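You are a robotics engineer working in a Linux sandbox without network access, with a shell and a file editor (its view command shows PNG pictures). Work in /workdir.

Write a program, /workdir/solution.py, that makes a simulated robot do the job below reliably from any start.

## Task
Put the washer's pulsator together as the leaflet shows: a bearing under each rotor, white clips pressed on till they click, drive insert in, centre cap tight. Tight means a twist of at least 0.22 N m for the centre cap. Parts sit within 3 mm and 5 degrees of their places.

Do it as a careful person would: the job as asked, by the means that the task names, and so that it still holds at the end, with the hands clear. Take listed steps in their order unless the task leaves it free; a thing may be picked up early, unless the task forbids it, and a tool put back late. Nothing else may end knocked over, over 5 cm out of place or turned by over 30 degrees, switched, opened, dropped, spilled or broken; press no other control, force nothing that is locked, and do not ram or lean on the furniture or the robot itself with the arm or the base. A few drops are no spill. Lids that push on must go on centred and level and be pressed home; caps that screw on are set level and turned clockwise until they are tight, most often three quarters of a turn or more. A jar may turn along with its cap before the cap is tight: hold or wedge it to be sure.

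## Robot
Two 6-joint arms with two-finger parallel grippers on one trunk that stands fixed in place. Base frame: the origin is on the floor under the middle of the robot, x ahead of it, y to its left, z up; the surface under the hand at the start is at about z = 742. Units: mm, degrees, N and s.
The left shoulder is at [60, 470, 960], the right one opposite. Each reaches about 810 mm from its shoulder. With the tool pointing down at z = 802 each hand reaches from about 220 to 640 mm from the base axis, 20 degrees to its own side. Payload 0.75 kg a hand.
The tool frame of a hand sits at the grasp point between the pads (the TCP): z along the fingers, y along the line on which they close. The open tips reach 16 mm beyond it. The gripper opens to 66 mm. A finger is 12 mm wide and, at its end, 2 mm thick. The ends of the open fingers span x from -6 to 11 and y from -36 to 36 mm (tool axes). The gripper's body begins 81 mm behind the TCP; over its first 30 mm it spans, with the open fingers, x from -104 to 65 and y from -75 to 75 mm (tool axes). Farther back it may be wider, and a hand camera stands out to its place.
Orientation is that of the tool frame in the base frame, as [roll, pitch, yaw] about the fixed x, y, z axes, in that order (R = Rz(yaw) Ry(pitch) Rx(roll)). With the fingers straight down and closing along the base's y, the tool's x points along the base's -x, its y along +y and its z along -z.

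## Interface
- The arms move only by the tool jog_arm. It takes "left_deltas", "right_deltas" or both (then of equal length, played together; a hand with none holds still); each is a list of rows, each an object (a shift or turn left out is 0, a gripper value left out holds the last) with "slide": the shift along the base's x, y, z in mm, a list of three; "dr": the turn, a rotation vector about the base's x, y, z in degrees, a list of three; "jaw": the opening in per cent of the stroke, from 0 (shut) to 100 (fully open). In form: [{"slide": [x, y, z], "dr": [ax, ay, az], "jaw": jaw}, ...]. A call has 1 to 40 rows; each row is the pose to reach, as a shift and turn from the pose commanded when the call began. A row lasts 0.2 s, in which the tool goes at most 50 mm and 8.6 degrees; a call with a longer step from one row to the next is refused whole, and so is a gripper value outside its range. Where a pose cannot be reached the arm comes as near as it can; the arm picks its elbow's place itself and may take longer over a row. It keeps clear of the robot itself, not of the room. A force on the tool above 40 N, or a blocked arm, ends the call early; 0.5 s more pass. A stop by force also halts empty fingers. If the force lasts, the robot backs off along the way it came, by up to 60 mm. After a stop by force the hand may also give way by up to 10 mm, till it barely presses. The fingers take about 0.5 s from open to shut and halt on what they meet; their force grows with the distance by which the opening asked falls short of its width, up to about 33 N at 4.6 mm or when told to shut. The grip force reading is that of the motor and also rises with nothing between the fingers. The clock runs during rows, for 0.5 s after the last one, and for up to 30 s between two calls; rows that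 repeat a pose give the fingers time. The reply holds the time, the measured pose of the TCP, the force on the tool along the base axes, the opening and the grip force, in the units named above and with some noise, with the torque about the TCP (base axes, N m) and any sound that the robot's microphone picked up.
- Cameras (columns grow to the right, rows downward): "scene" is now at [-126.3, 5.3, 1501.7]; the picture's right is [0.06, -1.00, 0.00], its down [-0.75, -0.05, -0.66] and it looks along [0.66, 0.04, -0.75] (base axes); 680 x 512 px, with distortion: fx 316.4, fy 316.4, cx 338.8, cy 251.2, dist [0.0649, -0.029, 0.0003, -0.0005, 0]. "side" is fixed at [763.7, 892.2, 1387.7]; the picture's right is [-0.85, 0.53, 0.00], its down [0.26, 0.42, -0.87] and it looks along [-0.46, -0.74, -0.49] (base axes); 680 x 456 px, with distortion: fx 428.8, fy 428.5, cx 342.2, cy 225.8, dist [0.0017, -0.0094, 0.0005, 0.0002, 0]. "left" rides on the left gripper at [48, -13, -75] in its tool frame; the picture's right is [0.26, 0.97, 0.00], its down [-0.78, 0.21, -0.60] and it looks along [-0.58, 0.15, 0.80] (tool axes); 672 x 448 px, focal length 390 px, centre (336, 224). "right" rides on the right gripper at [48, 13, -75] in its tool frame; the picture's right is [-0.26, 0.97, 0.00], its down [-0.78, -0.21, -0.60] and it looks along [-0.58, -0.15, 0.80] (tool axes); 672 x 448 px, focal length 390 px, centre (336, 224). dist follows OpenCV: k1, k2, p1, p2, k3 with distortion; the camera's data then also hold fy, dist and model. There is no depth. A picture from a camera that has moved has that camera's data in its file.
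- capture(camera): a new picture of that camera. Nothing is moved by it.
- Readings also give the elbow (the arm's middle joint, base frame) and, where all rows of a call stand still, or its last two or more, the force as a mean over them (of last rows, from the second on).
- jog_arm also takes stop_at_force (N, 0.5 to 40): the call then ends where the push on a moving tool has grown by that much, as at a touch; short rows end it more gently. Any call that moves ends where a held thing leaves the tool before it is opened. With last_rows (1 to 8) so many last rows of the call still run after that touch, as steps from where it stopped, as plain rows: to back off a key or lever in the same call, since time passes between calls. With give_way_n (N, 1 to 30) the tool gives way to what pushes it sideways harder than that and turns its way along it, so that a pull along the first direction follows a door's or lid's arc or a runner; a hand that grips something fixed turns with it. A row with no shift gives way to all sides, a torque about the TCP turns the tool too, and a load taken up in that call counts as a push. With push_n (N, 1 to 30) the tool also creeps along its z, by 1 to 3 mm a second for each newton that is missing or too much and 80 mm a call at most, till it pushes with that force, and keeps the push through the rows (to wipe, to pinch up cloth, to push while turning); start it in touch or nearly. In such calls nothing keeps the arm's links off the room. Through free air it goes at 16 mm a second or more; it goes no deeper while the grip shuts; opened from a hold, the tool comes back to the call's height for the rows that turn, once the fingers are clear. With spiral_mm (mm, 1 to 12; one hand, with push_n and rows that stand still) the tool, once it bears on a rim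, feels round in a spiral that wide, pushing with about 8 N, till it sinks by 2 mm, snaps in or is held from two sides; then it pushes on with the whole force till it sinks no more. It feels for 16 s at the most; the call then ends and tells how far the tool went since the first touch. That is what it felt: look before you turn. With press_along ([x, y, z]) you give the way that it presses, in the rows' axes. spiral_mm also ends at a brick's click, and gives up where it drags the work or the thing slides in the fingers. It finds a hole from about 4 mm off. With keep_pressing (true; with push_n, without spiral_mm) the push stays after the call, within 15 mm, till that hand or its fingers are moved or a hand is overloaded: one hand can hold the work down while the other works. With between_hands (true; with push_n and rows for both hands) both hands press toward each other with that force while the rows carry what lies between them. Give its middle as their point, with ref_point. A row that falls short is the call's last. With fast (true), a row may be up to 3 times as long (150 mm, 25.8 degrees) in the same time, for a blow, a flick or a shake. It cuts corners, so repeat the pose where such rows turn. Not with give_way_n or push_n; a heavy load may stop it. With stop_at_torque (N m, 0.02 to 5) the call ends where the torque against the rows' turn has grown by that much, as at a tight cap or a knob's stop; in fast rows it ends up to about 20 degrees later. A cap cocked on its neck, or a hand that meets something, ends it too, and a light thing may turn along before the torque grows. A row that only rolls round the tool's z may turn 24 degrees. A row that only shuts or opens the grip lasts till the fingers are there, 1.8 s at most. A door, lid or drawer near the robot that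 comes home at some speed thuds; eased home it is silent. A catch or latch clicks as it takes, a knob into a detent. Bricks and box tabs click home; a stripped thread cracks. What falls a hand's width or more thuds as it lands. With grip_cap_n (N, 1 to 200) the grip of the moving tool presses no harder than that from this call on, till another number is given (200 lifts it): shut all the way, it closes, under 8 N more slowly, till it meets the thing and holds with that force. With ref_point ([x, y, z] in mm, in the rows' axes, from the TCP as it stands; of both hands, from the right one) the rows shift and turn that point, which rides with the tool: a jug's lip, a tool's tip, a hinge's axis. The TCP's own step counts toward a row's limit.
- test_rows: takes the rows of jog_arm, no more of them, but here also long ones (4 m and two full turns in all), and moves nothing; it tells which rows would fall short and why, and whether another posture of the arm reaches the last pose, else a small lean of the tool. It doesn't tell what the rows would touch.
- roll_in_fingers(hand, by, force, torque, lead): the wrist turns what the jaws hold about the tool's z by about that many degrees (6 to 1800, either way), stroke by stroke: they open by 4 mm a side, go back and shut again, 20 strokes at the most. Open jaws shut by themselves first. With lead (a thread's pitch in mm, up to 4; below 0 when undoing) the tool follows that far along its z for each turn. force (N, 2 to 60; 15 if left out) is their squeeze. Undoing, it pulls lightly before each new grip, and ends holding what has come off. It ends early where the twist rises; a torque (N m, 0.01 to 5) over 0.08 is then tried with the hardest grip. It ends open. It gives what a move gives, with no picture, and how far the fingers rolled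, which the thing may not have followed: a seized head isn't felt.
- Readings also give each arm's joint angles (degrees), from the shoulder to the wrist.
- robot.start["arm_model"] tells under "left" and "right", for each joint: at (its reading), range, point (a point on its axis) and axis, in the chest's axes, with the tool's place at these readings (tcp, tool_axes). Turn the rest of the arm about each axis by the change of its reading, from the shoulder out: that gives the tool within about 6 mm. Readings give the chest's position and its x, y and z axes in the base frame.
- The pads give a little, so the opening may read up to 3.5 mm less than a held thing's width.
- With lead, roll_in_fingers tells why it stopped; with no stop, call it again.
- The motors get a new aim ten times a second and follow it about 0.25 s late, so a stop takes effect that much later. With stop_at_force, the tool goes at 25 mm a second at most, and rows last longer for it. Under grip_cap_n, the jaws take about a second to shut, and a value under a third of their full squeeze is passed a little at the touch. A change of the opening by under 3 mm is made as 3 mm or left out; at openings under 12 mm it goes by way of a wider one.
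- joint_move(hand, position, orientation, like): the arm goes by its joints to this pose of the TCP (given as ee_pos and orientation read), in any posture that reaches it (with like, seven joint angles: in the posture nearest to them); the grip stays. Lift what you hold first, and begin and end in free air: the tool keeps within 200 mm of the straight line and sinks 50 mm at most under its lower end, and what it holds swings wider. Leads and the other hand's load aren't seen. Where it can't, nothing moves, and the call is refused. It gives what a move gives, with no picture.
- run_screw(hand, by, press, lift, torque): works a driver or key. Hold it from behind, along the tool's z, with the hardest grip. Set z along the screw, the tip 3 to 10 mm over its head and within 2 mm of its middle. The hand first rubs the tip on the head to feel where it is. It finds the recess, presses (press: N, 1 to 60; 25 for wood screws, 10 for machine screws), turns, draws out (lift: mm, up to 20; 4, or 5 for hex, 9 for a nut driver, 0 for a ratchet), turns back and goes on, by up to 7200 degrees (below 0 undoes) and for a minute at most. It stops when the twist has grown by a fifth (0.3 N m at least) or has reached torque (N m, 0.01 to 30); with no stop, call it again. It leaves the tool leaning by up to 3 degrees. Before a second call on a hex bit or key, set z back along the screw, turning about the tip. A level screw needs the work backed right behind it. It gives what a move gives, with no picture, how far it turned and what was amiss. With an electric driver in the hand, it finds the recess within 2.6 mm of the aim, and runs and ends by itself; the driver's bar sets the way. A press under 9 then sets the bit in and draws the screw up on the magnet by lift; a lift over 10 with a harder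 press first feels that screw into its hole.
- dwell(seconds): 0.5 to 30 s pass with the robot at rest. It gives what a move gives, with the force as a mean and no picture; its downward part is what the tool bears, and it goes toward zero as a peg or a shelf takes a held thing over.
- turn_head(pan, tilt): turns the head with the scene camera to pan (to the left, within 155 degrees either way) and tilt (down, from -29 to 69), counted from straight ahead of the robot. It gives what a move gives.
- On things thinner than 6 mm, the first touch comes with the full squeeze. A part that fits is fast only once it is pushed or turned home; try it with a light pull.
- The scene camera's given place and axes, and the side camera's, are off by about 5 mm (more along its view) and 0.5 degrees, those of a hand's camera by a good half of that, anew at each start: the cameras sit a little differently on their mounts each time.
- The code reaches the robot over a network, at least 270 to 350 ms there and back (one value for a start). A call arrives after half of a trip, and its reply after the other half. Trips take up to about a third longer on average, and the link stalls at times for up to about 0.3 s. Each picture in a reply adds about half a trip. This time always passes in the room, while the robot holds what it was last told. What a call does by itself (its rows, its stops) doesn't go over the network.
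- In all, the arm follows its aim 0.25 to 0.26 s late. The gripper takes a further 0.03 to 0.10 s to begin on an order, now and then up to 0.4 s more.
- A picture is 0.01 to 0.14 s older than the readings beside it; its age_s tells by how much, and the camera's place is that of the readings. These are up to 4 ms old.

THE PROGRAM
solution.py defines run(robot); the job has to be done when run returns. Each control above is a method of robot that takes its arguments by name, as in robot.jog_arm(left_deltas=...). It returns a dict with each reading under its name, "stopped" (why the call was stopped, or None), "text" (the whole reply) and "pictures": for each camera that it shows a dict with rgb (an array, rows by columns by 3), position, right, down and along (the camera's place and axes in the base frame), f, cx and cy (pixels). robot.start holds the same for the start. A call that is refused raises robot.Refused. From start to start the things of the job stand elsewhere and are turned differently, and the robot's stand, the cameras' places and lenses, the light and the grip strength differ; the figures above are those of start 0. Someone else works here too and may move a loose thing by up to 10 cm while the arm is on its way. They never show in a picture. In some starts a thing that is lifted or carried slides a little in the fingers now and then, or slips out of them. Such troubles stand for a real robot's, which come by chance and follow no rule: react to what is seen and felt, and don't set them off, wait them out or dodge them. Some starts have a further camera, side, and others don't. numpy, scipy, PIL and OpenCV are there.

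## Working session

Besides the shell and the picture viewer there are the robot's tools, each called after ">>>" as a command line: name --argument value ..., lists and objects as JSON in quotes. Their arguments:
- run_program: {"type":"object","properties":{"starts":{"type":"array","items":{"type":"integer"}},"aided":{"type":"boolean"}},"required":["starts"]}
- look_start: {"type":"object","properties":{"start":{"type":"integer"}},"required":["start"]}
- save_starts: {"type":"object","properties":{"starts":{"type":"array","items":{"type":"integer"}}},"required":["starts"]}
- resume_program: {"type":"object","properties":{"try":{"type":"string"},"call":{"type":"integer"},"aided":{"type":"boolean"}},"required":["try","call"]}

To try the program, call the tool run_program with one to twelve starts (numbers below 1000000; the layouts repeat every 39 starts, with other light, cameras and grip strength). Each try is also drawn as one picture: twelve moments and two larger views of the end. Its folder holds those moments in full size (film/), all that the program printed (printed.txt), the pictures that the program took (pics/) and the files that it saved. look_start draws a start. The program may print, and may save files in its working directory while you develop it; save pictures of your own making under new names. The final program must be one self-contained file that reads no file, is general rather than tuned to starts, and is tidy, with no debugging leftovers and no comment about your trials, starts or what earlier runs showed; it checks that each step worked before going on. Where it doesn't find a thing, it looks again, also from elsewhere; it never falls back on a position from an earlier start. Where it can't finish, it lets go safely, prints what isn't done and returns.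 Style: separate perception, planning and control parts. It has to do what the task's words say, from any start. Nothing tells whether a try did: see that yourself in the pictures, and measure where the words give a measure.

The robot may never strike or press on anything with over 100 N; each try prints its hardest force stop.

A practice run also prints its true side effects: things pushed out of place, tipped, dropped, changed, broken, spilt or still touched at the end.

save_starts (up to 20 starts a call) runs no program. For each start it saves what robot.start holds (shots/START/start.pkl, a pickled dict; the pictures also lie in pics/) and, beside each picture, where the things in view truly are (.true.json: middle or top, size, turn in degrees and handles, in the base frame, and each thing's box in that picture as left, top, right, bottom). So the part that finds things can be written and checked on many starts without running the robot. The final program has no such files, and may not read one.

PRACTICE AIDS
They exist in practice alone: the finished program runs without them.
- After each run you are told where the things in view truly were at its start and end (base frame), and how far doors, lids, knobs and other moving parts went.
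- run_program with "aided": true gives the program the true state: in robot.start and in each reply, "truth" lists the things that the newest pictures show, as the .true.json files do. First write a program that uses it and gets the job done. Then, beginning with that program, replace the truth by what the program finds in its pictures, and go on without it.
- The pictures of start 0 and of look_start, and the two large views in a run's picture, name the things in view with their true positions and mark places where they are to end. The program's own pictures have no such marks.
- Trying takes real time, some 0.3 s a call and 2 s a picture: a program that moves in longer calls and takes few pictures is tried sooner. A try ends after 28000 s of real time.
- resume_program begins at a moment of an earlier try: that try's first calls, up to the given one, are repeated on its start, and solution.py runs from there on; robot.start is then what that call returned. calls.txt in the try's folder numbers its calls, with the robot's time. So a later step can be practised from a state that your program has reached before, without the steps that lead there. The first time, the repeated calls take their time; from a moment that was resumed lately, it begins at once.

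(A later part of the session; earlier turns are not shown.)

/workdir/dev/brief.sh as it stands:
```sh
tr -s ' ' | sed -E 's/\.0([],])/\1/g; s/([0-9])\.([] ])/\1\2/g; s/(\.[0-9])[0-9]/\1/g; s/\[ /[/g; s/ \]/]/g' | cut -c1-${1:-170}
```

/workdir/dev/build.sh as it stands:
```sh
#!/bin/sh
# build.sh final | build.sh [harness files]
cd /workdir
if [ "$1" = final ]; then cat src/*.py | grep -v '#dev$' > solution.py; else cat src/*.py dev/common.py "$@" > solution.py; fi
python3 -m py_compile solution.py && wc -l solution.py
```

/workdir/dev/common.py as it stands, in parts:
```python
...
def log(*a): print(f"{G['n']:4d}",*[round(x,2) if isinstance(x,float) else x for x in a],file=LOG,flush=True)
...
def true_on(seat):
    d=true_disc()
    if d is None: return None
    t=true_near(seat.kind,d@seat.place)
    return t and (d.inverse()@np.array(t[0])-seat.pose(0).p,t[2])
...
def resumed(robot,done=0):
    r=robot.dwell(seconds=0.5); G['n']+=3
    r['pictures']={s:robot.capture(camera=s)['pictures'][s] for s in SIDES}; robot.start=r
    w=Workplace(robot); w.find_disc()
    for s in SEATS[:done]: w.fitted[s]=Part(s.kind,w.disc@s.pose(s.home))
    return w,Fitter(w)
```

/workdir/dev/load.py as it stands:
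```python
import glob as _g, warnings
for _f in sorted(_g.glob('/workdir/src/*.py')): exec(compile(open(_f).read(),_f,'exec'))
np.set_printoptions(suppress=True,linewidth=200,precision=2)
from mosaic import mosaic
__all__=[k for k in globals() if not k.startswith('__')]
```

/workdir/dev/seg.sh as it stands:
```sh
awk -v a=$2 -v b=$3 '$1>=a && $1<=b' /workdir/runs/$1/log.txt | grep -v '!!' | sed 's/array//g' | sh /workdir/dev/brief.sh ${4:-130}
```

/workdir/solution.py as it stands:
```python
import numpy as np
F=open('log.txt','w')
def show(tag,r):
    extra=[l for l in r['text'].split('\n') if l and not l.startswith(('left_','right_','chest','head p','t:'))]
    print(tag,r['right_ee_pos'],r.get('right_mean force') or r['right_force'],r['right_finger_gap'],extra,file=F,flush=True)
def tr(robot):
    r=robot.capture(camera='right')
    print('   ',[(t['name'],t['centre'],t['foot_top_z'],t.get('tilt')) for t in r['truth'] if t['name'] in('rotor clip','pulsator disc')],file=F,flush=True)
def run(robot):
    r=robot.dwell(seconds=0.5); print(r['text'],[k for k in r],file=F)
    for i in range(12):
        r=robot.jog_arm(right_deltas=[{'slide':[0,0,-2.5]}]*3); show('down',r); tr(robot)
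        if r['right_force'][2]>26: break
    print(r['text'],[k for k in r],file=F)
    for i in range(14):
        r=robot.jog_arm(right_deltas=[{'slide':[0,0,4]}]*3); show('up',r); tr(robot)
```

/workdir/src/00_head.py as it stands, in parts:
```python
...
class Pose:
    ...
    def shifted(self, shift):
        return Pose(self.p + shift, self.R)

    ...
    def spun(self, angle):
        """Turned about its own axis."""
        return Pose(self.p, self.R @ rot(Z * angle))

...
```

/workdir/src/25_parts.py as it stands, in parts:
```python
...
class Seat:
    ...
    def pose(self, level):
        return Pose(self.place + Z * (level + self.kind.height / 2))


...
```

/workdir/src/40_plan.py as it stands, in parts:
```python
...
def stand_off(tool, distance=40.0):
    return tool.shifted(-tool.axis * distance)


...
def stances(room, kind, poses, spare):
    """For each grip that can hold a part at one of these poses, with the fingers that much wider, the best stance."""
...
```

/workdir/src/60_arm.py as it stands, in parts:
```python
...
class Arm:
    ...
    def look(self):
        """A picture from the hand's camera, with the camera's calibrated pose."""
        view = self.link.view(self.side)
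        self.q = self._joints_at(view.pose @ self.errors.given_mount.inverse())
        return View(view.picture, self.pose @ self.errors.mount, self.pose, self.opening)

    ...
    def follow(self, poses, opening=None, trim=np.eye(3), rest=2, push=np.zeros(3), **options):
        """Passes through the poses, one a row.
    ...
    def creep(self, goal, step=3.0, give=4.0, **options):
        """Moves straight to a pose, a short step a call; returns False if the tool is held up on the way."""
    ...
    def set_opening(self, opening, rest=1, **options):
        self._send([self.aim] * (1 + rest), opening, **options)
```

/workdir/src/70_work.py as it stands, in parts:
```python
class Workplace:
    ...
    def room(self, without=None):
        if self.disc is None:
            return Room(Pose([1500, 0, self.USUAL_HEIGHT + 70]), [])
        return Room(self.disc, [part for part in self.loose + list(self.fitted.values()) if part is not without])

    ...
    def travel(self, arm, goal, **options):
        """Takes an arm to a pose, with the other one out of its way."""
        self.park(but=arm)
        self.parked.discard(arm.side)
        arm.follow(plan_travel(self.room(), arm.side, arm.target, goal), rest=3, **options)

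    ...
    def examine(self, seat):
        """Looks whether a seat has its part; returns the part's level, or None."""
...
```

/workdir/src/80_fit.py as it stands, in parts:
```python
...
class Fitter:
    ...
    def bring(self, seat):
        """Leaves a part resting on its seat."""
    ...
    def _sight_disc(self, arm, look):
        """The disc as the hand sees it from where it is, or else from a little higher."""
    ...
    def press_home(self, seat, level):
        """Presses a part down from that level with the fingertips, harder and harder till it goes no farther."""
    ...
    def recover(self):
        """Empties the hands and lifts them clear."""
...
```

```bash
cd /workdir && for r in runs/00[1-9]*; do echo $r $(ls $r/pics/*.png 2>/dev/null | wc -l); done; grep -l -i leaflet dev/*.py; cat dev/rd.py; cat dev/dims.py | head -40
```

```text
runs/002_start1 4
runs/004_start0 19
runs/005_start6 26
runs/006_start0 8
runs/006_start3 4
runs/007_start21 31
runs/007_start33 31
runs/007_start35 31
runs/007_start4 31
runs/008_start21 4
runs/008_start4 4
runs/009_start21 4
runs/009_start33 4
runs/009_start35 4
runs/009_start4 4
import pickle,glob,sys
from load import *
def records(run):
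    f=open(f'/workdir/runs/{run}/D.pkl','rb'); out=[]
    while 1:
        try: out.append(pickle.load(f))
        except EOFError: return out
import functools,os
@functools.cache
def _files(run):
    fs=sorted((f for f in glob.glob(f'/workdir/runs/{run}/pics/*.png') if not os.path.basename(f).startswith('000')),key=lambda f:int(os.path.basename(f).split('_')[0]))
    ns=[int(l.split()[0]) for l in open(f'/workdir/runs/{run}/calls.txt') if 'capture' in l]
    assert len(fs)==len(ns),(len(fs),len(ns))
    return dict(zip(ns,fs))
def pic_file(run,n): return _files(run)[n]
def P(t): return Pose(*t)
def view_of(run,d):
    rgb=cv2.imread(pic_file(run,d['n']))[...,::-1].copy()
    v=View({**d['pic'],'rgb':rgb},P(d['cam']),P(d['tool']),d['gap']); v.n=d['n']; v.truth=d.get('truth'); v.disc=P(d['disc']) if d['disc'] else None; return v
BYNAME={k.name:k for k in (INSERT,CAP,BEARING,ROTOR,CLIP)}
def crop(v,items,size=160,out=420,at=None,text=''):
    c=v.project(items[0][1].p) if at is None else np.array(at,float); s=out/size
    M=np.float32([[s,0,out/2-s*c[0]],[0,s,out/2-s*c[1]]]); im=cv2.warpAffine(v.rgb,M,(out,out),flags=cv2.INTER_CUBIC)
    for (k,ps),col in zip(items,[(255,0,0),(0,255,0),(0,0,255)]*9):
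        for p in k.outline.trace(v,ps)[1]: cv2.circle(im,tuple(np.round((p-c)*s+out/2).astype(int).tolist()),1,col,-1)
    cv2.putText(im,f'{v.n} {text}',(3,14),0,.45,(255,255,0),1); return im
def sheet(ims,name,cols=3):
    ims=list(ims)
    while len(ims)%cols: ims.append(ims[0]*0)
    cv2.imwrite(f'/workdir/tmp/{name}.png',np.vstack([np.hstack(ims[i:i+cols]) for i in range(0,len(ims),cols)])[...,::-1])
from load import *
import pickle,sys
def mk(nm,p):
    if nm=='rotor bearing': r,h,rh=p; return Outline(turned_edges([(r,-4),(r,h-4)],(0,1))+hole_edge(rh,h-4,Z))
    if nm=='small rotor': R,t,r,h,rh=p; return Outline(turned_edges([(R,-11),(R,t-11)],())+turned_edges([(r,-4),(r,h-11)],(1,))[36:]+hole_edge(rh,h-11,Z))
    if nm=='rotor clip': r,h,f=p; return Outline(turned_edges([(r,-6.5),(r,h-f-6.5),(r-.3*f,h-.3*f-6.5),(r-f,h-6.5)],(0,2)))
    if nm=='drive insert': r,h,c,cz,rh=p; return Outline(turned_edges([(r-c,-14),(r,cz-14),(r,h-cz-14),(r-c,h-14)],(0,1,2,3),6)+hole_edge(rh,h-14,Z))
    if nm=='centre cap': r,h,r2,h2=p; return Outline(turned_edges([(r,-15.5),(r,h-15.5),(r2,h2-15.5)],(0,1,2)))
P={'rotor bearing':[13,8,5.8],'small rotor':[28,1.5,10.5,22,5.6],'rotor clip':[10,13,1.5],'drive insert':[11,28,1.2,1.2,5.4],'centre cap':[27,26,25.5,29]}
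ims=[]
for nm,p in P.items():
    G={}
    for n in (0,2,14,17):
      for d in pickle.load(open(f'../runs/010_start{n}/D.pkl','rb')):
        if d['tag']==nm and d['t'].get('tilt',0)==0 and not(n==0 and nm=='rotor clip'): G.setdefault((n,tuple(d['t']['centre'])),[]).append((View(d['pic'],Pose(*d['cam']),Pose(*d['tool']),d['gap']),d['t']))
    p=np.array(p,float); o=mk(nm,p); S=[]
    for (n,c),l in G.items():
        for v,t in l:
            e=Pose(c,rot(Z*(t['yaw']+30))); ps=o.slide(v,[e],14)[0]; ps=o.fit([v],ps,e,(30,30,10,.01,.01,5)); S.append([v,ps,e])
    for it in range(5):
        o=mk(nm,p); os_=[mk(nm,p+1e-3*e) for e in np.eye(len(p))]; H=np.eye(len(p))*2; g=np.zeros(len(p))
        for s in S:
            v,ps,e=s; ps=s[1]=o.fit([v],ps,e,(30,30,10,.01,.01,5),reaches=(3,2)); pu=o._pulls(v,ps,3); _,px,N,_=o.trace(v,ps)
            try: Jp=np.column_stack([((oo.trace(v,ps)[1]-px)*N).sum(1)*1e3 for oo in os_])
            except ValueError: continue
            w=np.sqrt(pu[:,7]/(1+pu[:,6]**2))[:,None]; A=pu[:,:3]*w; B=Jp*w; y=pu[:,6]*w[:,0]
            B-=A@np.linalg.lstsq(A,B,rcond=None)[0]; H+=B.T@B; g+=B.T@y
        H[0,0]+=1e6; p+=np.linalg.solve(H,g)
    print(nm,p,'dz',np.array([(ps.p-e.p)[2] for v,ps,e in S]).round(1),'match',np.array([o.match(v,ps)[0] for v,ps,e in S]))
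    for v,ps,e in S[:6]:
        u=v.project(ps.p); r=int(p[0]*2*390/norm(ps.p-v.pose.p)*0.7+20); im=cv2.resize(cv2.getRectSubPix(v.rgb,(2*r,2*r),tuple(map(float,u))),(270,270),interpolation=cv2.INTER_CUBIC)[...,::-1].copy()
        for q in o.trace(v,ps)[1]: cv2.circle(im,tuple(np.round((q-u)*135/r+134.5).astype(int)),1,(0,0,255),-1)
        ims.append(im)
mosaic(ims,'../tmp/a.png',6)
```

```bash
cd /workdir && ls runs/004_start0/pics/*.png runs/005_start6/pics/*.png | xargs -n1 basename | tr '\n' ' '; python3 - <<'E'
import cv2,glob,numpy as np
fs=sorted(glob.glob('runs/004_start0/pics/*.png'))[4:]+sorted(glob.glob('runs/005_start6/pics/*.png'))[4:]
ims=[]
for f in fs[:36]:
    im=cv2.resize(cv2.imread(f),(224,150)); cv2.putText(im,f[5:8]+' '+f.split('/')[-1],(2,12),0,.4,(0,0,255),1); ims.append(im)
while len(ims)%6: ims.append(ims[0]*0)
cv2.imwrite('tmp/a.png',np.vstack([np.hstack(ims[i:i+6]) for i in range(0,len(ims),6)]))
E
```

```text
000_left.png 000_right.png 000_scene.png 000_side.png 002_right.png 006_right.png 008_right.png 010_right.png 013_right.png 017_right.png 019_right.png 024_right.png 029_right.png 033_right.png 038_right.png 043_left.png 048_left.png 053_left.png 057_scene.png 000_left.png 000_right.png 000_scene.png 000_side.png 004_left.png 006_left.png 008_left.png 011_left.png 013_left.png 016_left.png 018_left.png 021_left.png 023_left.png 026_left.png 028_left.png 030_left.png 033_left.png 035_left.png 037_left.png 040_left.png 042_left.png 047_left.png 049_left.png 052_left.png 123_right.png 126_scene.png 
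```

View /workdir/tmp/a.png

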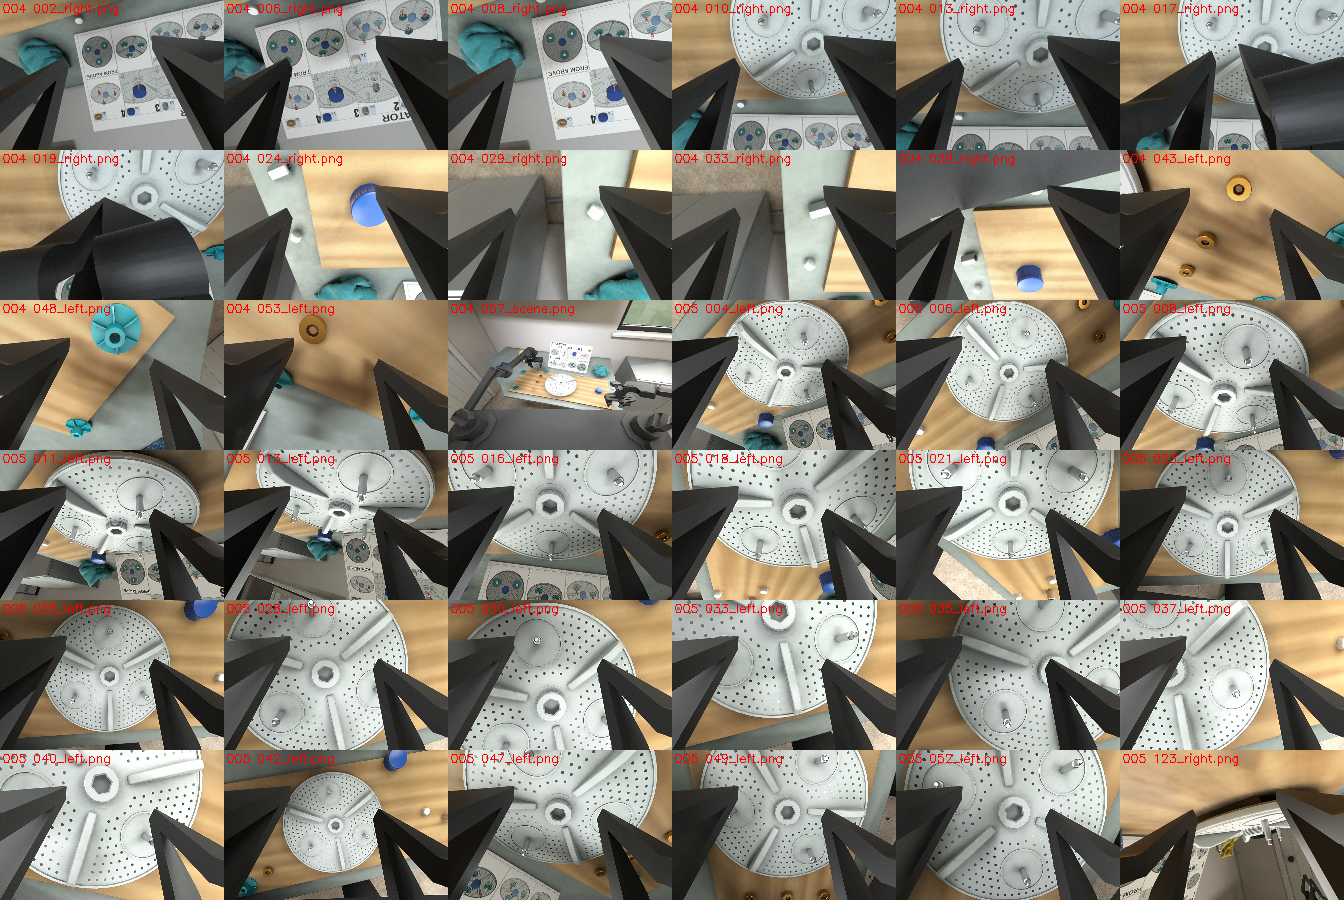

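```bash
cd /workdir && python3 - <<'E'
import cv2,numpy as np
a=cv2.imread('runs/004_start0/pics/006_right.png')[::-1,::-1]
a=cv2.resize(a,None,fx=2,fy=2,interpolation=cv2.INTER_CUBIC)
b=cv2.imread('runs/005_start6/pics/011_left.png')[70:190,370:490]
c=cv2.imread('runs/005_start6/pics/013_left.png')[40:160,350:470]
d=cv2.imread('runs/005_start6/pics/123_right.png')[160:300,340:480]
row=np.hstack([cv2.resize(x[::-1,::-1],(448,448),interpolation=cv2.INTER_CUBIC) for x in (b,c,d)])
cv2.imwrite('tmp/a.png',np.vstack([a,row]))
E
```

```text
(no output)
```

View /workdir/tmp/a.png

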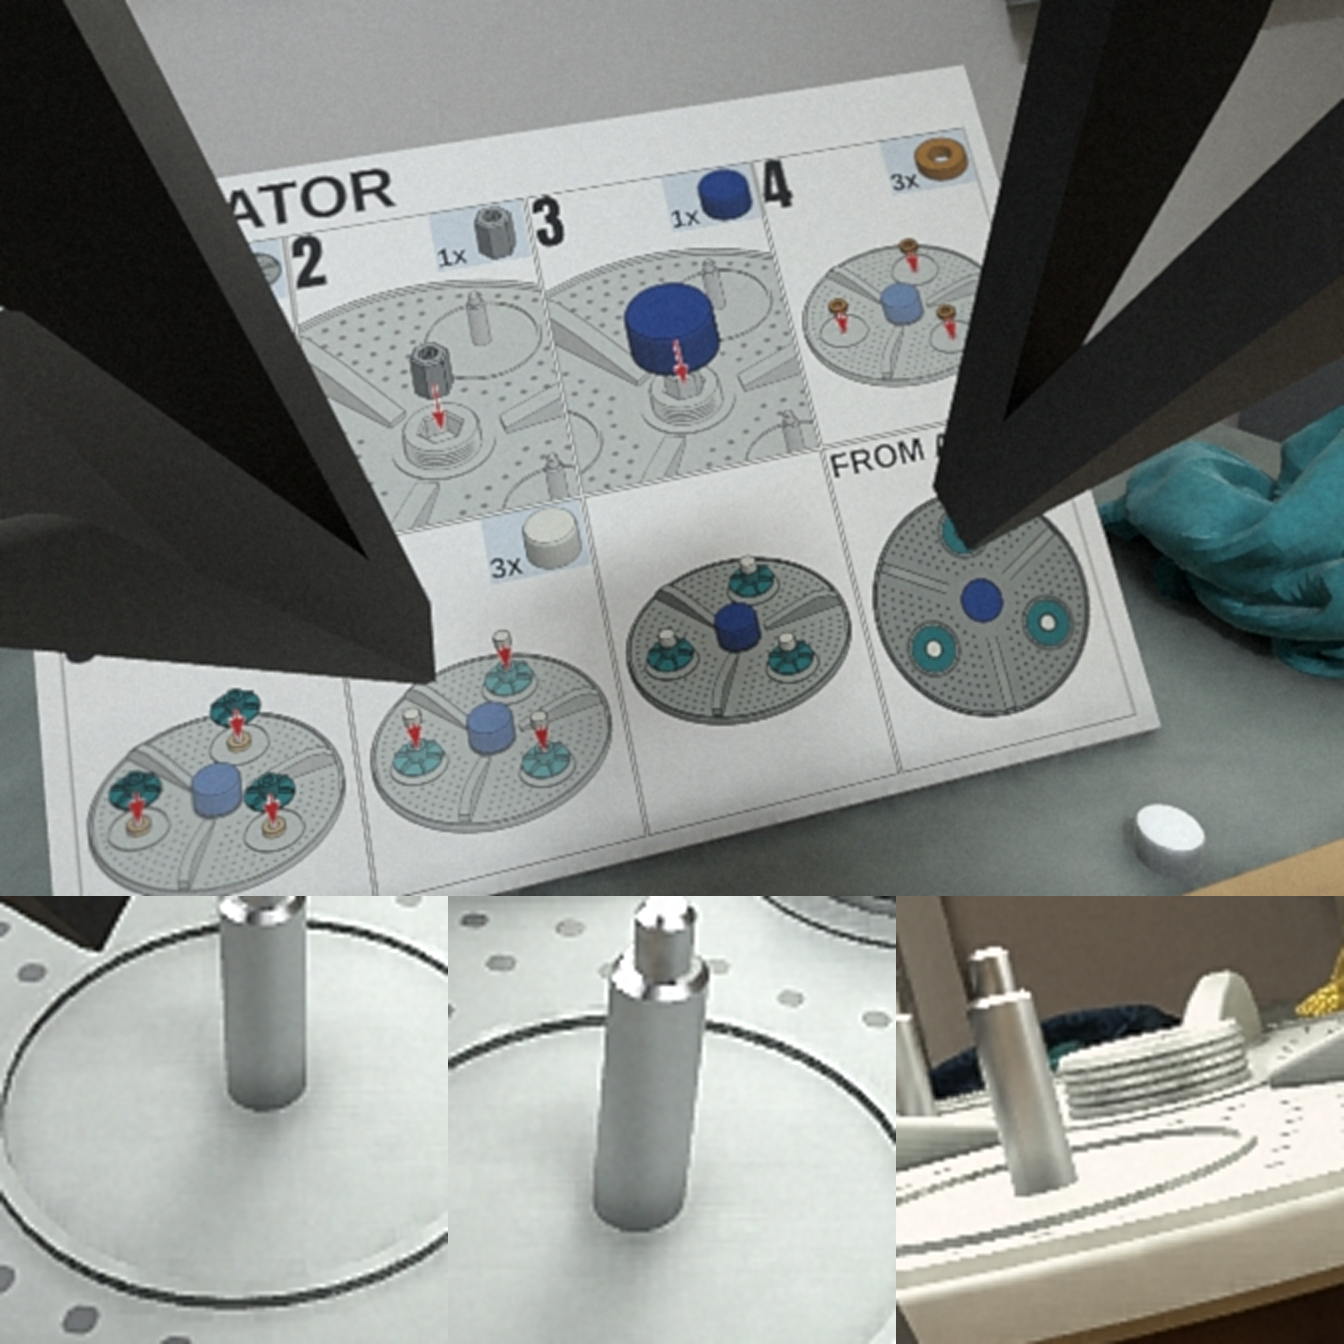

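```bash
cd /workdir && cat > dev/x15.py <<'E'
def pull_test(w,f,seat):
    part=w.fitted[seat]; room=w.room(part)
    st=stances(room,seat.kind,[w.disc@seat.pose(seat.home)],12); grip=min(st,key=lambda g:st[g].cost+g.cost); arm=w.arms[grip.side]
    def tool(d): return (d@seat.pose(seat.home+1)).spun(st[grip].spin)@grip.tool
    w.travel(arm,stand_off(tool(w.disc)),opening=40); d=f._sight_disc(arm,arm.look)
    arm.creep(tool(d),step=6); arm.set_opening(0,rest=2)
    for i in range(10):
        arm.follow([arm.target.shifted(Z*2.5)],trim=None); arm.look(); log('X pull',arm.force,arm.pose.p-tool(d).p,arm.opening,true_on(seat))
def run(robot):
    w,f=resumed(robot,9); seat=SEATS[10]; pr=Arm.press
    def p(a,pose,push,**k):
        pr(a,pose,push,**k); a.look(); t=true_on(seat); log('X',round(-push[2]),(a.pose.p-pose.p),(a.force).round(),t)
    Arm.press=p
    f.hint=w.disc@(100,-280,0)
    f.bring(seat); level=w.examine(seat)
    log('X',[t for t in G['truth'] if t['name'] in('rotor clip','pulsator disc')])
    try: f.press_home(seat,level)
    except Trouble as e: log('X stop'); f.recover()
    level=w.examine(seat)
    pull_test(w,f,seat)
E
sh dev/build.sh dev/x15.py
```

```text
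1763 solution.py
```

>>> resume_program --try "018_start69" --call 1009 --aided true

```text
start 69: the program ran to its end; ended at 2406 s after 136 calls; force stops 0; side effects: rotor clip is still touched; picture: runs/026_start69/film.png
truly, at the start (base frame, mm): rotor bearing middle [344.0, 211.0, 759.0], turned -96.0 degrees; small rotor middle [516.0, 391.0, 762.0], turned -173.0 degrees; rotor bearing middle [433.0, 202.0, 759.0], turned -96.0 degrees; small rotor middle [352.0, 332.0, 762.0], turned 155.0 degrees; rotor bearing middle [523.0, 193.0, 759.0], turned -96.0 degrees; small rotor middle [626.0, 349.0, 760.0], turned -113.0 degrees; drive insert middle [361.0, -406.0, 765.0], turned -165.0 degrees; rotor clip middle [583.0, -211.0, 745.0], turned -111.0 degrees; rotor clip middle [240.0, -385.0, 757.0], turned 107.0 degrees; rotor clip middle [547.0, -294.0, 757.0], turned -83.0 degrees; centre cap middle [331.0, -198.0, 766.0], turned 75.0 degrees; pulsator disc middle [422.0, -13.0, 784.0], turned -96.0 degrees; pulsator parts board middle [422.0, -13.0, 752.0], turned -96.0 degrees
truly, at the end (base frame, mm): small rotor middle [384.0, 67.0, 799.0], turned -88.0 degrees; small rotor middle [507.0, -22.0, 798.0], turned -50.0 degrees; small rotor middle [369.0, -85.0, 803.0], turned 150.0 degrees; rotor clip middle [369.0, -84.0, 821.0], turned 76.0 degrees; rotor clip middle [509.0, -22.0, 818.0], turned -79.0 degrees; rotor clip middle [545.0, -295.0, 757.0], turned -83.0 degrees; centre cap middle [420.0, -13.0, 798.0], turned -73.0 degrees; pulsator disc middle [420.0, -14.0, 788.0], turned -96.0 degrees; pulsator parts board middle [420.0, -14.0, 752.0], turned -96.0 degrees; pulsator leaflet middle [747.0, -62.0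, 871.0], turned -102.0 degrees; teal t-shirt middle [664.0, -397.0, 768.0], its own corners (two of the hem, then the upper outer ends) [[720.0, -387.0, 740.0], [701.0, -448.0, 740.0], [662.0, -497.0, 740.0], [621.0, -376.0, 740.0]], the middle of its top edge [663.0, -451.0, 766.0], 21% lying open
```

```bash
cd /workdir && grep -E ' X |!!|lowered|==|TROUBLE' runs/026*/log.txt | sed 's/array//g' | sh dev/brief.sh 900
```

```text
 42 == right clip right -10 0.0 True 2264.0
 65 lowered 29.1 [0.8 1.2 3.0] [0.7 -0.4]
 66 !! ['heard: snap']
 67 X 4 [0.2 -0.2 -1.0] [4 3 12] (([0.7 , 0.2, 28.8]), 0)
 69 X 8 [0.3 -0.4 -0.0] [2 1 12] (([0.7 , 0.2, 28.8]), 0)
 74 X [{'name': 'rotor clip', 'centre': [370, -83, 814], 'size': [20, 20, 13], 'yaw': 77, 'tilt': 0, 'foot_top_z': [807, 820]}, {'name': 'rotor clip', 'centre': [509, -21, 815], 'size': [20, 20, 13], 'yaw': -79, 'tilt': 0, 'foot_top_z': [808, 821]}, {'name': 'rotor clip', 'centre': [547, -293, 757], 'size': [20, 20, 13], 'yaw': -83, 'tilt': 0, 'foot_top_z': [751, 764]}, {'name': 'pulsator disc', 'centre': [421, -12, 784], 'size': [280, 280, 60], 'yaw': -96, 'tilt': 0, 'foot_top_z': [754, 814]}]
 86 X 6 [0.7 0.2 0.3] [0 -0 17] (([-0.2, 0.1, 28.8]), 0)
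 88 X 9 [0.7 -0.0 -0.0] [2 2 16] (([-0.2, 0.1, 28.8]), 0)
 90 X 12 [0.7 -0.1 -0.0] [5 5 19] (([-0.2, 0.1, 28.8]), 0)
 92 X 15 [0.6 -0.0 -0.0] [3 3 19] (([-0.2, 0.1, 28.8]), 0)
 94 X 18 [0.5 -0.1 0.0] [4 4 21] (([-0.2, 0.1, 28.8]), 0)
 96 X 21 [0.6 -0.2 -0.0] [2 2 23] (([-0.2, 0.1, 28.8]), 0)
 98 X 24 [0.6 -0.2 -0.0] [1 0 31] (([-0.2, 0.1, 28.8]), 0)
 100 X 27 [0.7 -0.2 0.0] [6 6 35] (([-0.2, 0.1, 28.8]), 0)
 102 X 30 [0.7 -0.2 0.0] [6 6 36] (([-0.2, 0.1, 28.8]), 0)
 118 X pull [-4.3 -5.4 -2.1] [0.2 0.2 0.5] 18.8 (([0.7 , 0.2, 28.8]), 0)
 120 X pull [3.7 4.8 -7.0] [0.1 0.2 0.5] 18.8 (([0.7 , 0.2, 28.8]), 0)
 122 X pull [5.5 5.5 -8] [0.1 -0.1 0.5] 18.8 (([0.8, -0.7, 28.8]), 0)
 124 X pull [5.8 6.5 -10.4] [-0.0 -0.2 0.9] 18.8 (([0.8, -0.7, 28.8]), 0)
 126 X pull [6.2 7.4 -12.9] [-0.1 -0.6 1.2] 18.8 (([0.8, -0.7, 28.8]), 0)
 128 X pull [5.9 7.0 -13.9] [-0.1 -0.2 2.6] 18.8 (([0.7 , 0.2, 31.8]), 0)
 130 X pull [6.4 7.6 -14.8] [-0.1 -0.3 3.4] 18.8 (([0.7 , 0.2, 32.8]), 0)
 132 X pull [6.2 7.7 -15.1] [-0.4 -0.7 5.6] 18.8 (([0.7 , 0.2, 35.8]), 1)
 134 X pull [6.6 7.3 -15.3] [-0.3 -0.6 7.2] 18.8 (([0.7 , 0.2, 36.8]), 1)
 136 X pull [7.8 9.2 -15] [-0.8 -1.0 7.8] 18.7 (([0.6 , 1.2, 38.8]), 1)
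```

```bash
cd /workdir && cat > dev/x16.py <<'E'
def run(robot):
    w,f=resumed(robot,9); seat=SEATS[8]; pr=Arm.press
    def p(a,pose,push,**k):
        pr(a,pose,push,**k); a.look(); t=true_on(seat); log('X',round(-push[2]),(a.pose.p-pose.p),(a.force).round(),t)
    Arm.press=p
    level=w.examine(seat)
    log('X',[(t['name'],t['centre'],t['foot_top_z'],t['size'],t['tilt']) for t in G['truth'] if t['name'] in('rotor clip','small rotor','rotor bearing')])
    try: f.press_home(seat,level)
    except Trouble as e: log('X stop'); f.recover()
    level=w.examine(seat)
E
sh dev/build.sh dev/x16.py
```

```text
1753 solution.py
```

>>> resume_program --try "018_start69" --call 1009 --aided true

```text
start 69: the program ran to its end; ended at 2327 s after 82 calls; force stops 0; side effects: none; picture: runs/027_start69/film.png
truly, at the start (base frame, mm): rotor bearing middle [344.0, 211.0, 759.0], turned -96.0 degrees; small rotor middle [516.0, 391.0, 762.0], turned -173.0 degrees; rotor bearing middle [433.0, 202.0, 759.0], turned -96.0 degrees; small rotor middle [352.0, 332.0, 762.0], turned 155.0 degrees; rotor bearing middle [523.0, 193.0, 759.0], turned -96.0 degrees; small rotor middle [626.0, 349.0, 760.0], turned -113.0 degrees; drive insert middle [361.0, -406.0, 765.0], turned -165.0 degrees; rotor clip middle [583.0, -211.0, 745.0], turned -111.0 degrees; rotor clip middle [240.0, -385.0, 757.0], turned 107.0 degrees; rotor clip middle [547.0, -294.0, 757.0], turned -83.0 degrees; centre cap middle [331.0, -198.0, 766.0], turned 75.0 degrees; pulsator disc middle [422.0, -13.0, 784.0], turned -96.0 degrees; pulsator parts board middle [422.0, -13.0, 752.0], turned -96.0 degrees
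truly, at the end (base frame, mm): small rotor middle [385.0, 68.0, 796.0], turned -90.0 degrees; small rotor middle [508.0, -21.0, 796.0], turned -50.0 degrees; small rotor middle [369.0, -84.0, 796.0], turned 150.0 degrees; rotor clip middle [583.0, -211.0, 745.0], turned -111.0 degrees; rotor clip middle [509.0, -21.0, 814.0], turned -79.0 degrees; rotor clip middle [546.0, -293.0, 757.0], turned -83.0 degrees; centre cap middle [421.0, -12.0, 794.0], turned -73.0 degrees; pulsator disc middle [421.0, -12.0, 784.0], turned -96.0 degrees; pulsator parts board middle [422.0, -12.0, 752.0], turned -96.0 degrees; pulsator leaflet middle [747.0, -62.0, 871.0], turned -102.0 degrees; teal t-shirt middle [664.0, -397.0, 768.0], its own corners (two of the hem, then the upper outer ends) [[720.0, -387.0, 740.0], [701.0, -448.0, 740.0], [662.0, -497.0, 740.0], [621.0, -376.0, 740.0]], the middle of its top edge [663.0, -451.0, 766.0], 21% lying open
```

```bash
cd /workdir && grep -E ' X |!!|lowered|==|TROUBLE|press' runs/027*/log.txt | sed 's/array//g' | sh dev/brief.sh 900
```

```text
 38 X [('small rotor', [385, 68, 796], [785, 807], [56, 56, 22], 0), ('small rotor', [508, -20, 796], [785, 807], [56, 56, 22], 0), ('small rotor', [370, -83, 796], [785, 807], [56, 56, 22], 0), ('rotor clip', [583, -211, 745], [739, 752], [20, 20, 13], 0), ('rotor clip', [509, -20, 815], [808, 821], [20, 20, 13], 0), ('rotor clip', [547, -293, 757], [751, 764], [20, 20, 13], 0)]
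 62 X 6 [0.0 1.0 -0.6] [0 1 12] (([0.3, 1.2, 29.8]), 1)
 62 press 6.0 31.7 [0.3 1.0 12.2] [0.0 1.1] 4.1
 64 X 9 [-0.6 0.3 -0.4] [-1 1 14] (([0.4, 0.2, 29.8]), 4)
 64 press 9.0 31.3 [-1.0 1.2 14.0] [-0.6 0.3] 4.1
 66 X 12 [-0.8 0.2 -0.2] [-1 2 16] (([0.4, 0.2, 28.8]), 7)
 66 press 12.0 31.0 [-0.8 1.7 15.7] [-0.8 0.2] 4.1
 67 !! ['heard: snap']
 68 X 15 [-1 0.8 -0.4] [4 5 19] (([0.3, 1.2, 28.8]), 1)
 68 press 15.0 30.6 [3.5 4.9 18.7] [-0.9 0.9] 4.1
 70 X 18 [-0.9 0.8 -0.1] [4 6 21] (([0.3, 1.2, 28.8]), 1)
 70 press 18.0 30.5 [4.1 6.4 21.0] [-0.9 0.9] 4.1
 72 X 21 [-1.0 0.8 -0.0] [6 9 25] (([0.3, 1.2, 28.8]), 1)
 72 press 21.0 30.5 [6.4 9.0 25.0] [-1 0.9] 4.1
 74 X 24 [-0.9 0.7 -0.1] [8 11 27] (([0.3, 1.2, 28.8]), 1)
 74 press 24.0 30.4 [8 10.5 26.8] [-0.9 0.9] 4.1
 76 X 27 [-1.0 0.8 -0.0] [9 12 29] (([0.3, 1.2, 28.8]), 1)
 76 press 27.0 30.4 [9.4 12.2 29.3] [-1.0 0.9] 4.1
 78 X 30 [-0.9 0.6 -0.1] [5 8 35] (([0.3, 1.2, 28.8]), 1)
 78 press 30.0 30.3 [5.4 7.7 35.1] [-0.9 0.8] 4.1
```

```bash
cd /workdir && sh dev/seg.sh 026_start69 36 76 150; for r in 018_start50 018_start52 018_start69; do grep -E '==|lowered|nudged|MISSED' runs/$r/log.txt | sh dev/brief.sh 70 | head -44; done | awk '{printf "%s | ", $0; if (NR%3==0) print ""}' | cut -c1-230 | head -40
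```

```text
 36 calibrated right 7 [421.4 -13.9 776.0] [-0.5 -0.1 0.3 0.3 0.5 -2.9 -0.0 0.0 4.6 -0.8 -2.2 0.0 -0.0 -0.0]
 38 search [110 -270 -20] 607 True
 40 inspect clip [153 -267 -22] tilt 0 0.8 ('err', ([-2., -1., 0]), 0)
 42 inspect clip [181 -182 -33] tilt 0 0.8 ('err', ([-1., -1., 0]), 0)
 42 == right clip right -10 0.0 True 2264.0
 44 again [-0.7 -0.1 0.0] [-0 -0 0] 0.9
 50 again [-0.3 0.0 -0.7] [-0 -0 0] 0.8
 50 grasp miss [0.2 -0.2 1.2]
 51 gap 18.8
 53 hand [1.5 -0.3 0.2] 0.7 free [1.6 -0.2 0.2] [-0.2 1.4 -0.0] 0.7 gap 18.8 (([3.1, 3.6, 3.1]), 0)
 55 hand [0.2 -0.0 0.0] 0.6 free [0.5 0.1 -0.5] [-0.4 1.6 -0.1] 0.7 gap 18.8 (([-0.3, 2.9, 3.4]), 0)
 55 sight [-0.0 -0.2 0.1] [0 -0.0 0.0]
 61 come down [0.1 -0.7 -0]
 65 lowered 29.1 [0.8 1.2 3.0] [0.7 -0.4]
 67 X 4 [0.2 -0.2 -1.0] [4 3 12] (([0.7 , 0.2, 28.8]), 0)
 67 nudged 28.1 [4.3 3.4 12.2] [0.2 -0.2]
 69 X 8 [0.3 -0.4 -0.0] [2 1 12] (([0.7 , 0.2, 28.8]), 0)
 69 nudged 28.0 [1.6 0.9 12.2] [0.3 -0.3]
 74 sight [0.1 -0.3 -0.0] [0.0 0 -0.0]
 74 on seat right clip 29.9 0.8 TRUE (([0.7 , 0.2, 28.8]), 0)
 74 X [{'name': 'rotor clip', 'centre': [370, -83, 814], 'size': [20, 20, 13], 'yaw': 77, 'tilt': 0, 'foot_top_z': [807, 820]}, {'name': 'rotor clip',
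 76 sight [0.3 -0.5 0.0] [0.0 -0.0 0]
 158 == drive insert right -35 0.5 True 524.3 |  203 lowered -0.3 [0.4 0.1 4.9] [0.7 0.5] |  204 nudged -0.4 [0.1 -0.8 8.4] [0.7 0.3] | 
 205 nudged -0.7 [4.7 4.9 12] [-0.0 -0.4] |  227 == centre cap right -35 0.4 True 656.9 |  275 lowered 11.4 [-2.9 -3.4 4.3] [0.8 1.3] | 
 276 nudged 11.2 [8.1 8.8 8.1] [1.2 1.2] |  277 nudged 8.0 [11.8 14.5 8.5] [-0.5 -0.9] |  366 == far bearing left -25 0.1 True 943.3 | 
 404 lowered 36.1 [1.2 -1.1 1.4] [0.5 0.4] |  405 nudged 30.6 [2.8 -1.7 7.7] [-1.2 1.5] |  406 nudged 30.0 [0.9 -0.1 11.1] [-1.4 1.9] | 
 128 == drive insert right -15 0.0 True 425.5 |  156 lowered -0.8 [-0.3 -1.6 5.7] [0.2 0.6] |  161 == centre cap right -25 0.1 True 488.3 | 
 186 lowered 7.8 [-3.0 -3.5 6.8] [-0.2 -0.3] |  290 == far bearing left -25 0.1 True 759.1 |  311 lowered 30.9 [-4.3 4.7 4.8] [1.9 -0.2] | 
 312 nudged 30.9 [5.5 -4.6 7.7] [2.0 -0.1] |  313 nudged 29.2 [2.6 -2.2 7.2] [-0.8 0.7] |  137 == drive insert right -15 0.0 True 447.7 | 
 165 lowered -0.6 [-2.2 -2.1 9.3] [0.4 0.6] |  262 == centre cap right -10 0.0 True 677.4 |  287 lowered 8.1 [-0.0 1.4 13.2] [0.4 0.8] | 
 375 == far bearing left -30 0.3 True 918.2 |  411 lowered 29.8 [-3.3 3.4 5.8] [0.6 -0.1] |  412 nudged 29.0 [4 -4.6 9.7] [0.6 0.2] | 
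 413 nudged 27.5 [9.5 -10.3 12.0] [-0.0 0.9] |  663 == left bearing left -10 0.0 True 1486.1 |  692 lowered 29.4 [0 0.7 6.5] [0.7 -0.7] | 
 693 nudged 29.4 [3.5 -1.9 11.3] [0.7 -0.7] |  694 nudged 26.6 [4.8 -4.8 14.4] [0.3 -0.4] |  742 == right bearing left -25 0.1 True 1632.1 | 
 763 lowered 30.7 [-1.2 3.0 4.4] [0.1 -0.6] |  764 nudged 30.1 [2.2 -3.0 6.9] [0.3 -0.5] |  765 nudged 29.1 [5.3 -7.9 13.3] [0.0 0.2] | 
 802 == far rotor left -30 0.3 True 1757.2 |  849 lowered 13.6 [-1.0 2.7 7.3] [0.5 -1.2] |  850 nudged 13.4 [-3.5 3.7 7.2] [-0.1 -0.2] | 
 851 nudged 13.3 [3.0 -3.8 13.0] [-0.5 0.3] |  856 == left rotor left -10 0.0 True 1860.9 |  889 lowered 9.0 [1.5 -0.0 8.0] [-0.8 -0.0] | 
 890 nudged 8.8 [4.3 -3.2 14.1] [-0.5 -0.1] |  891 nudged 8.6 [-0.0 0.3 12.1] [-0.7 -0.2] |  896 == right rotor left -30 0.3 True 1930.6 | 
 951 lowered 8.1 [-3.3 6.1 6.8] [0.0 -0.6] |  952 nudged 8.3 [2.1 -0.6 8.9] [0.6 -1.2] |  953 nudged 7.9 [0.6 -0.1 11.5] [0.0 -0.1] | 
 974 == far clip right -25 0.1 True 2081.9 | 1003 lowered 31.4 [-1.1 -1.5 4.4] [0.2 0.4] | 1004 nudged 31.2 [3.1 4.8 12.4] [0.9 0.1] | 
1005 nudged 31.1 [2.6 3.0 14.6] [0.4 -0.1] | 
```

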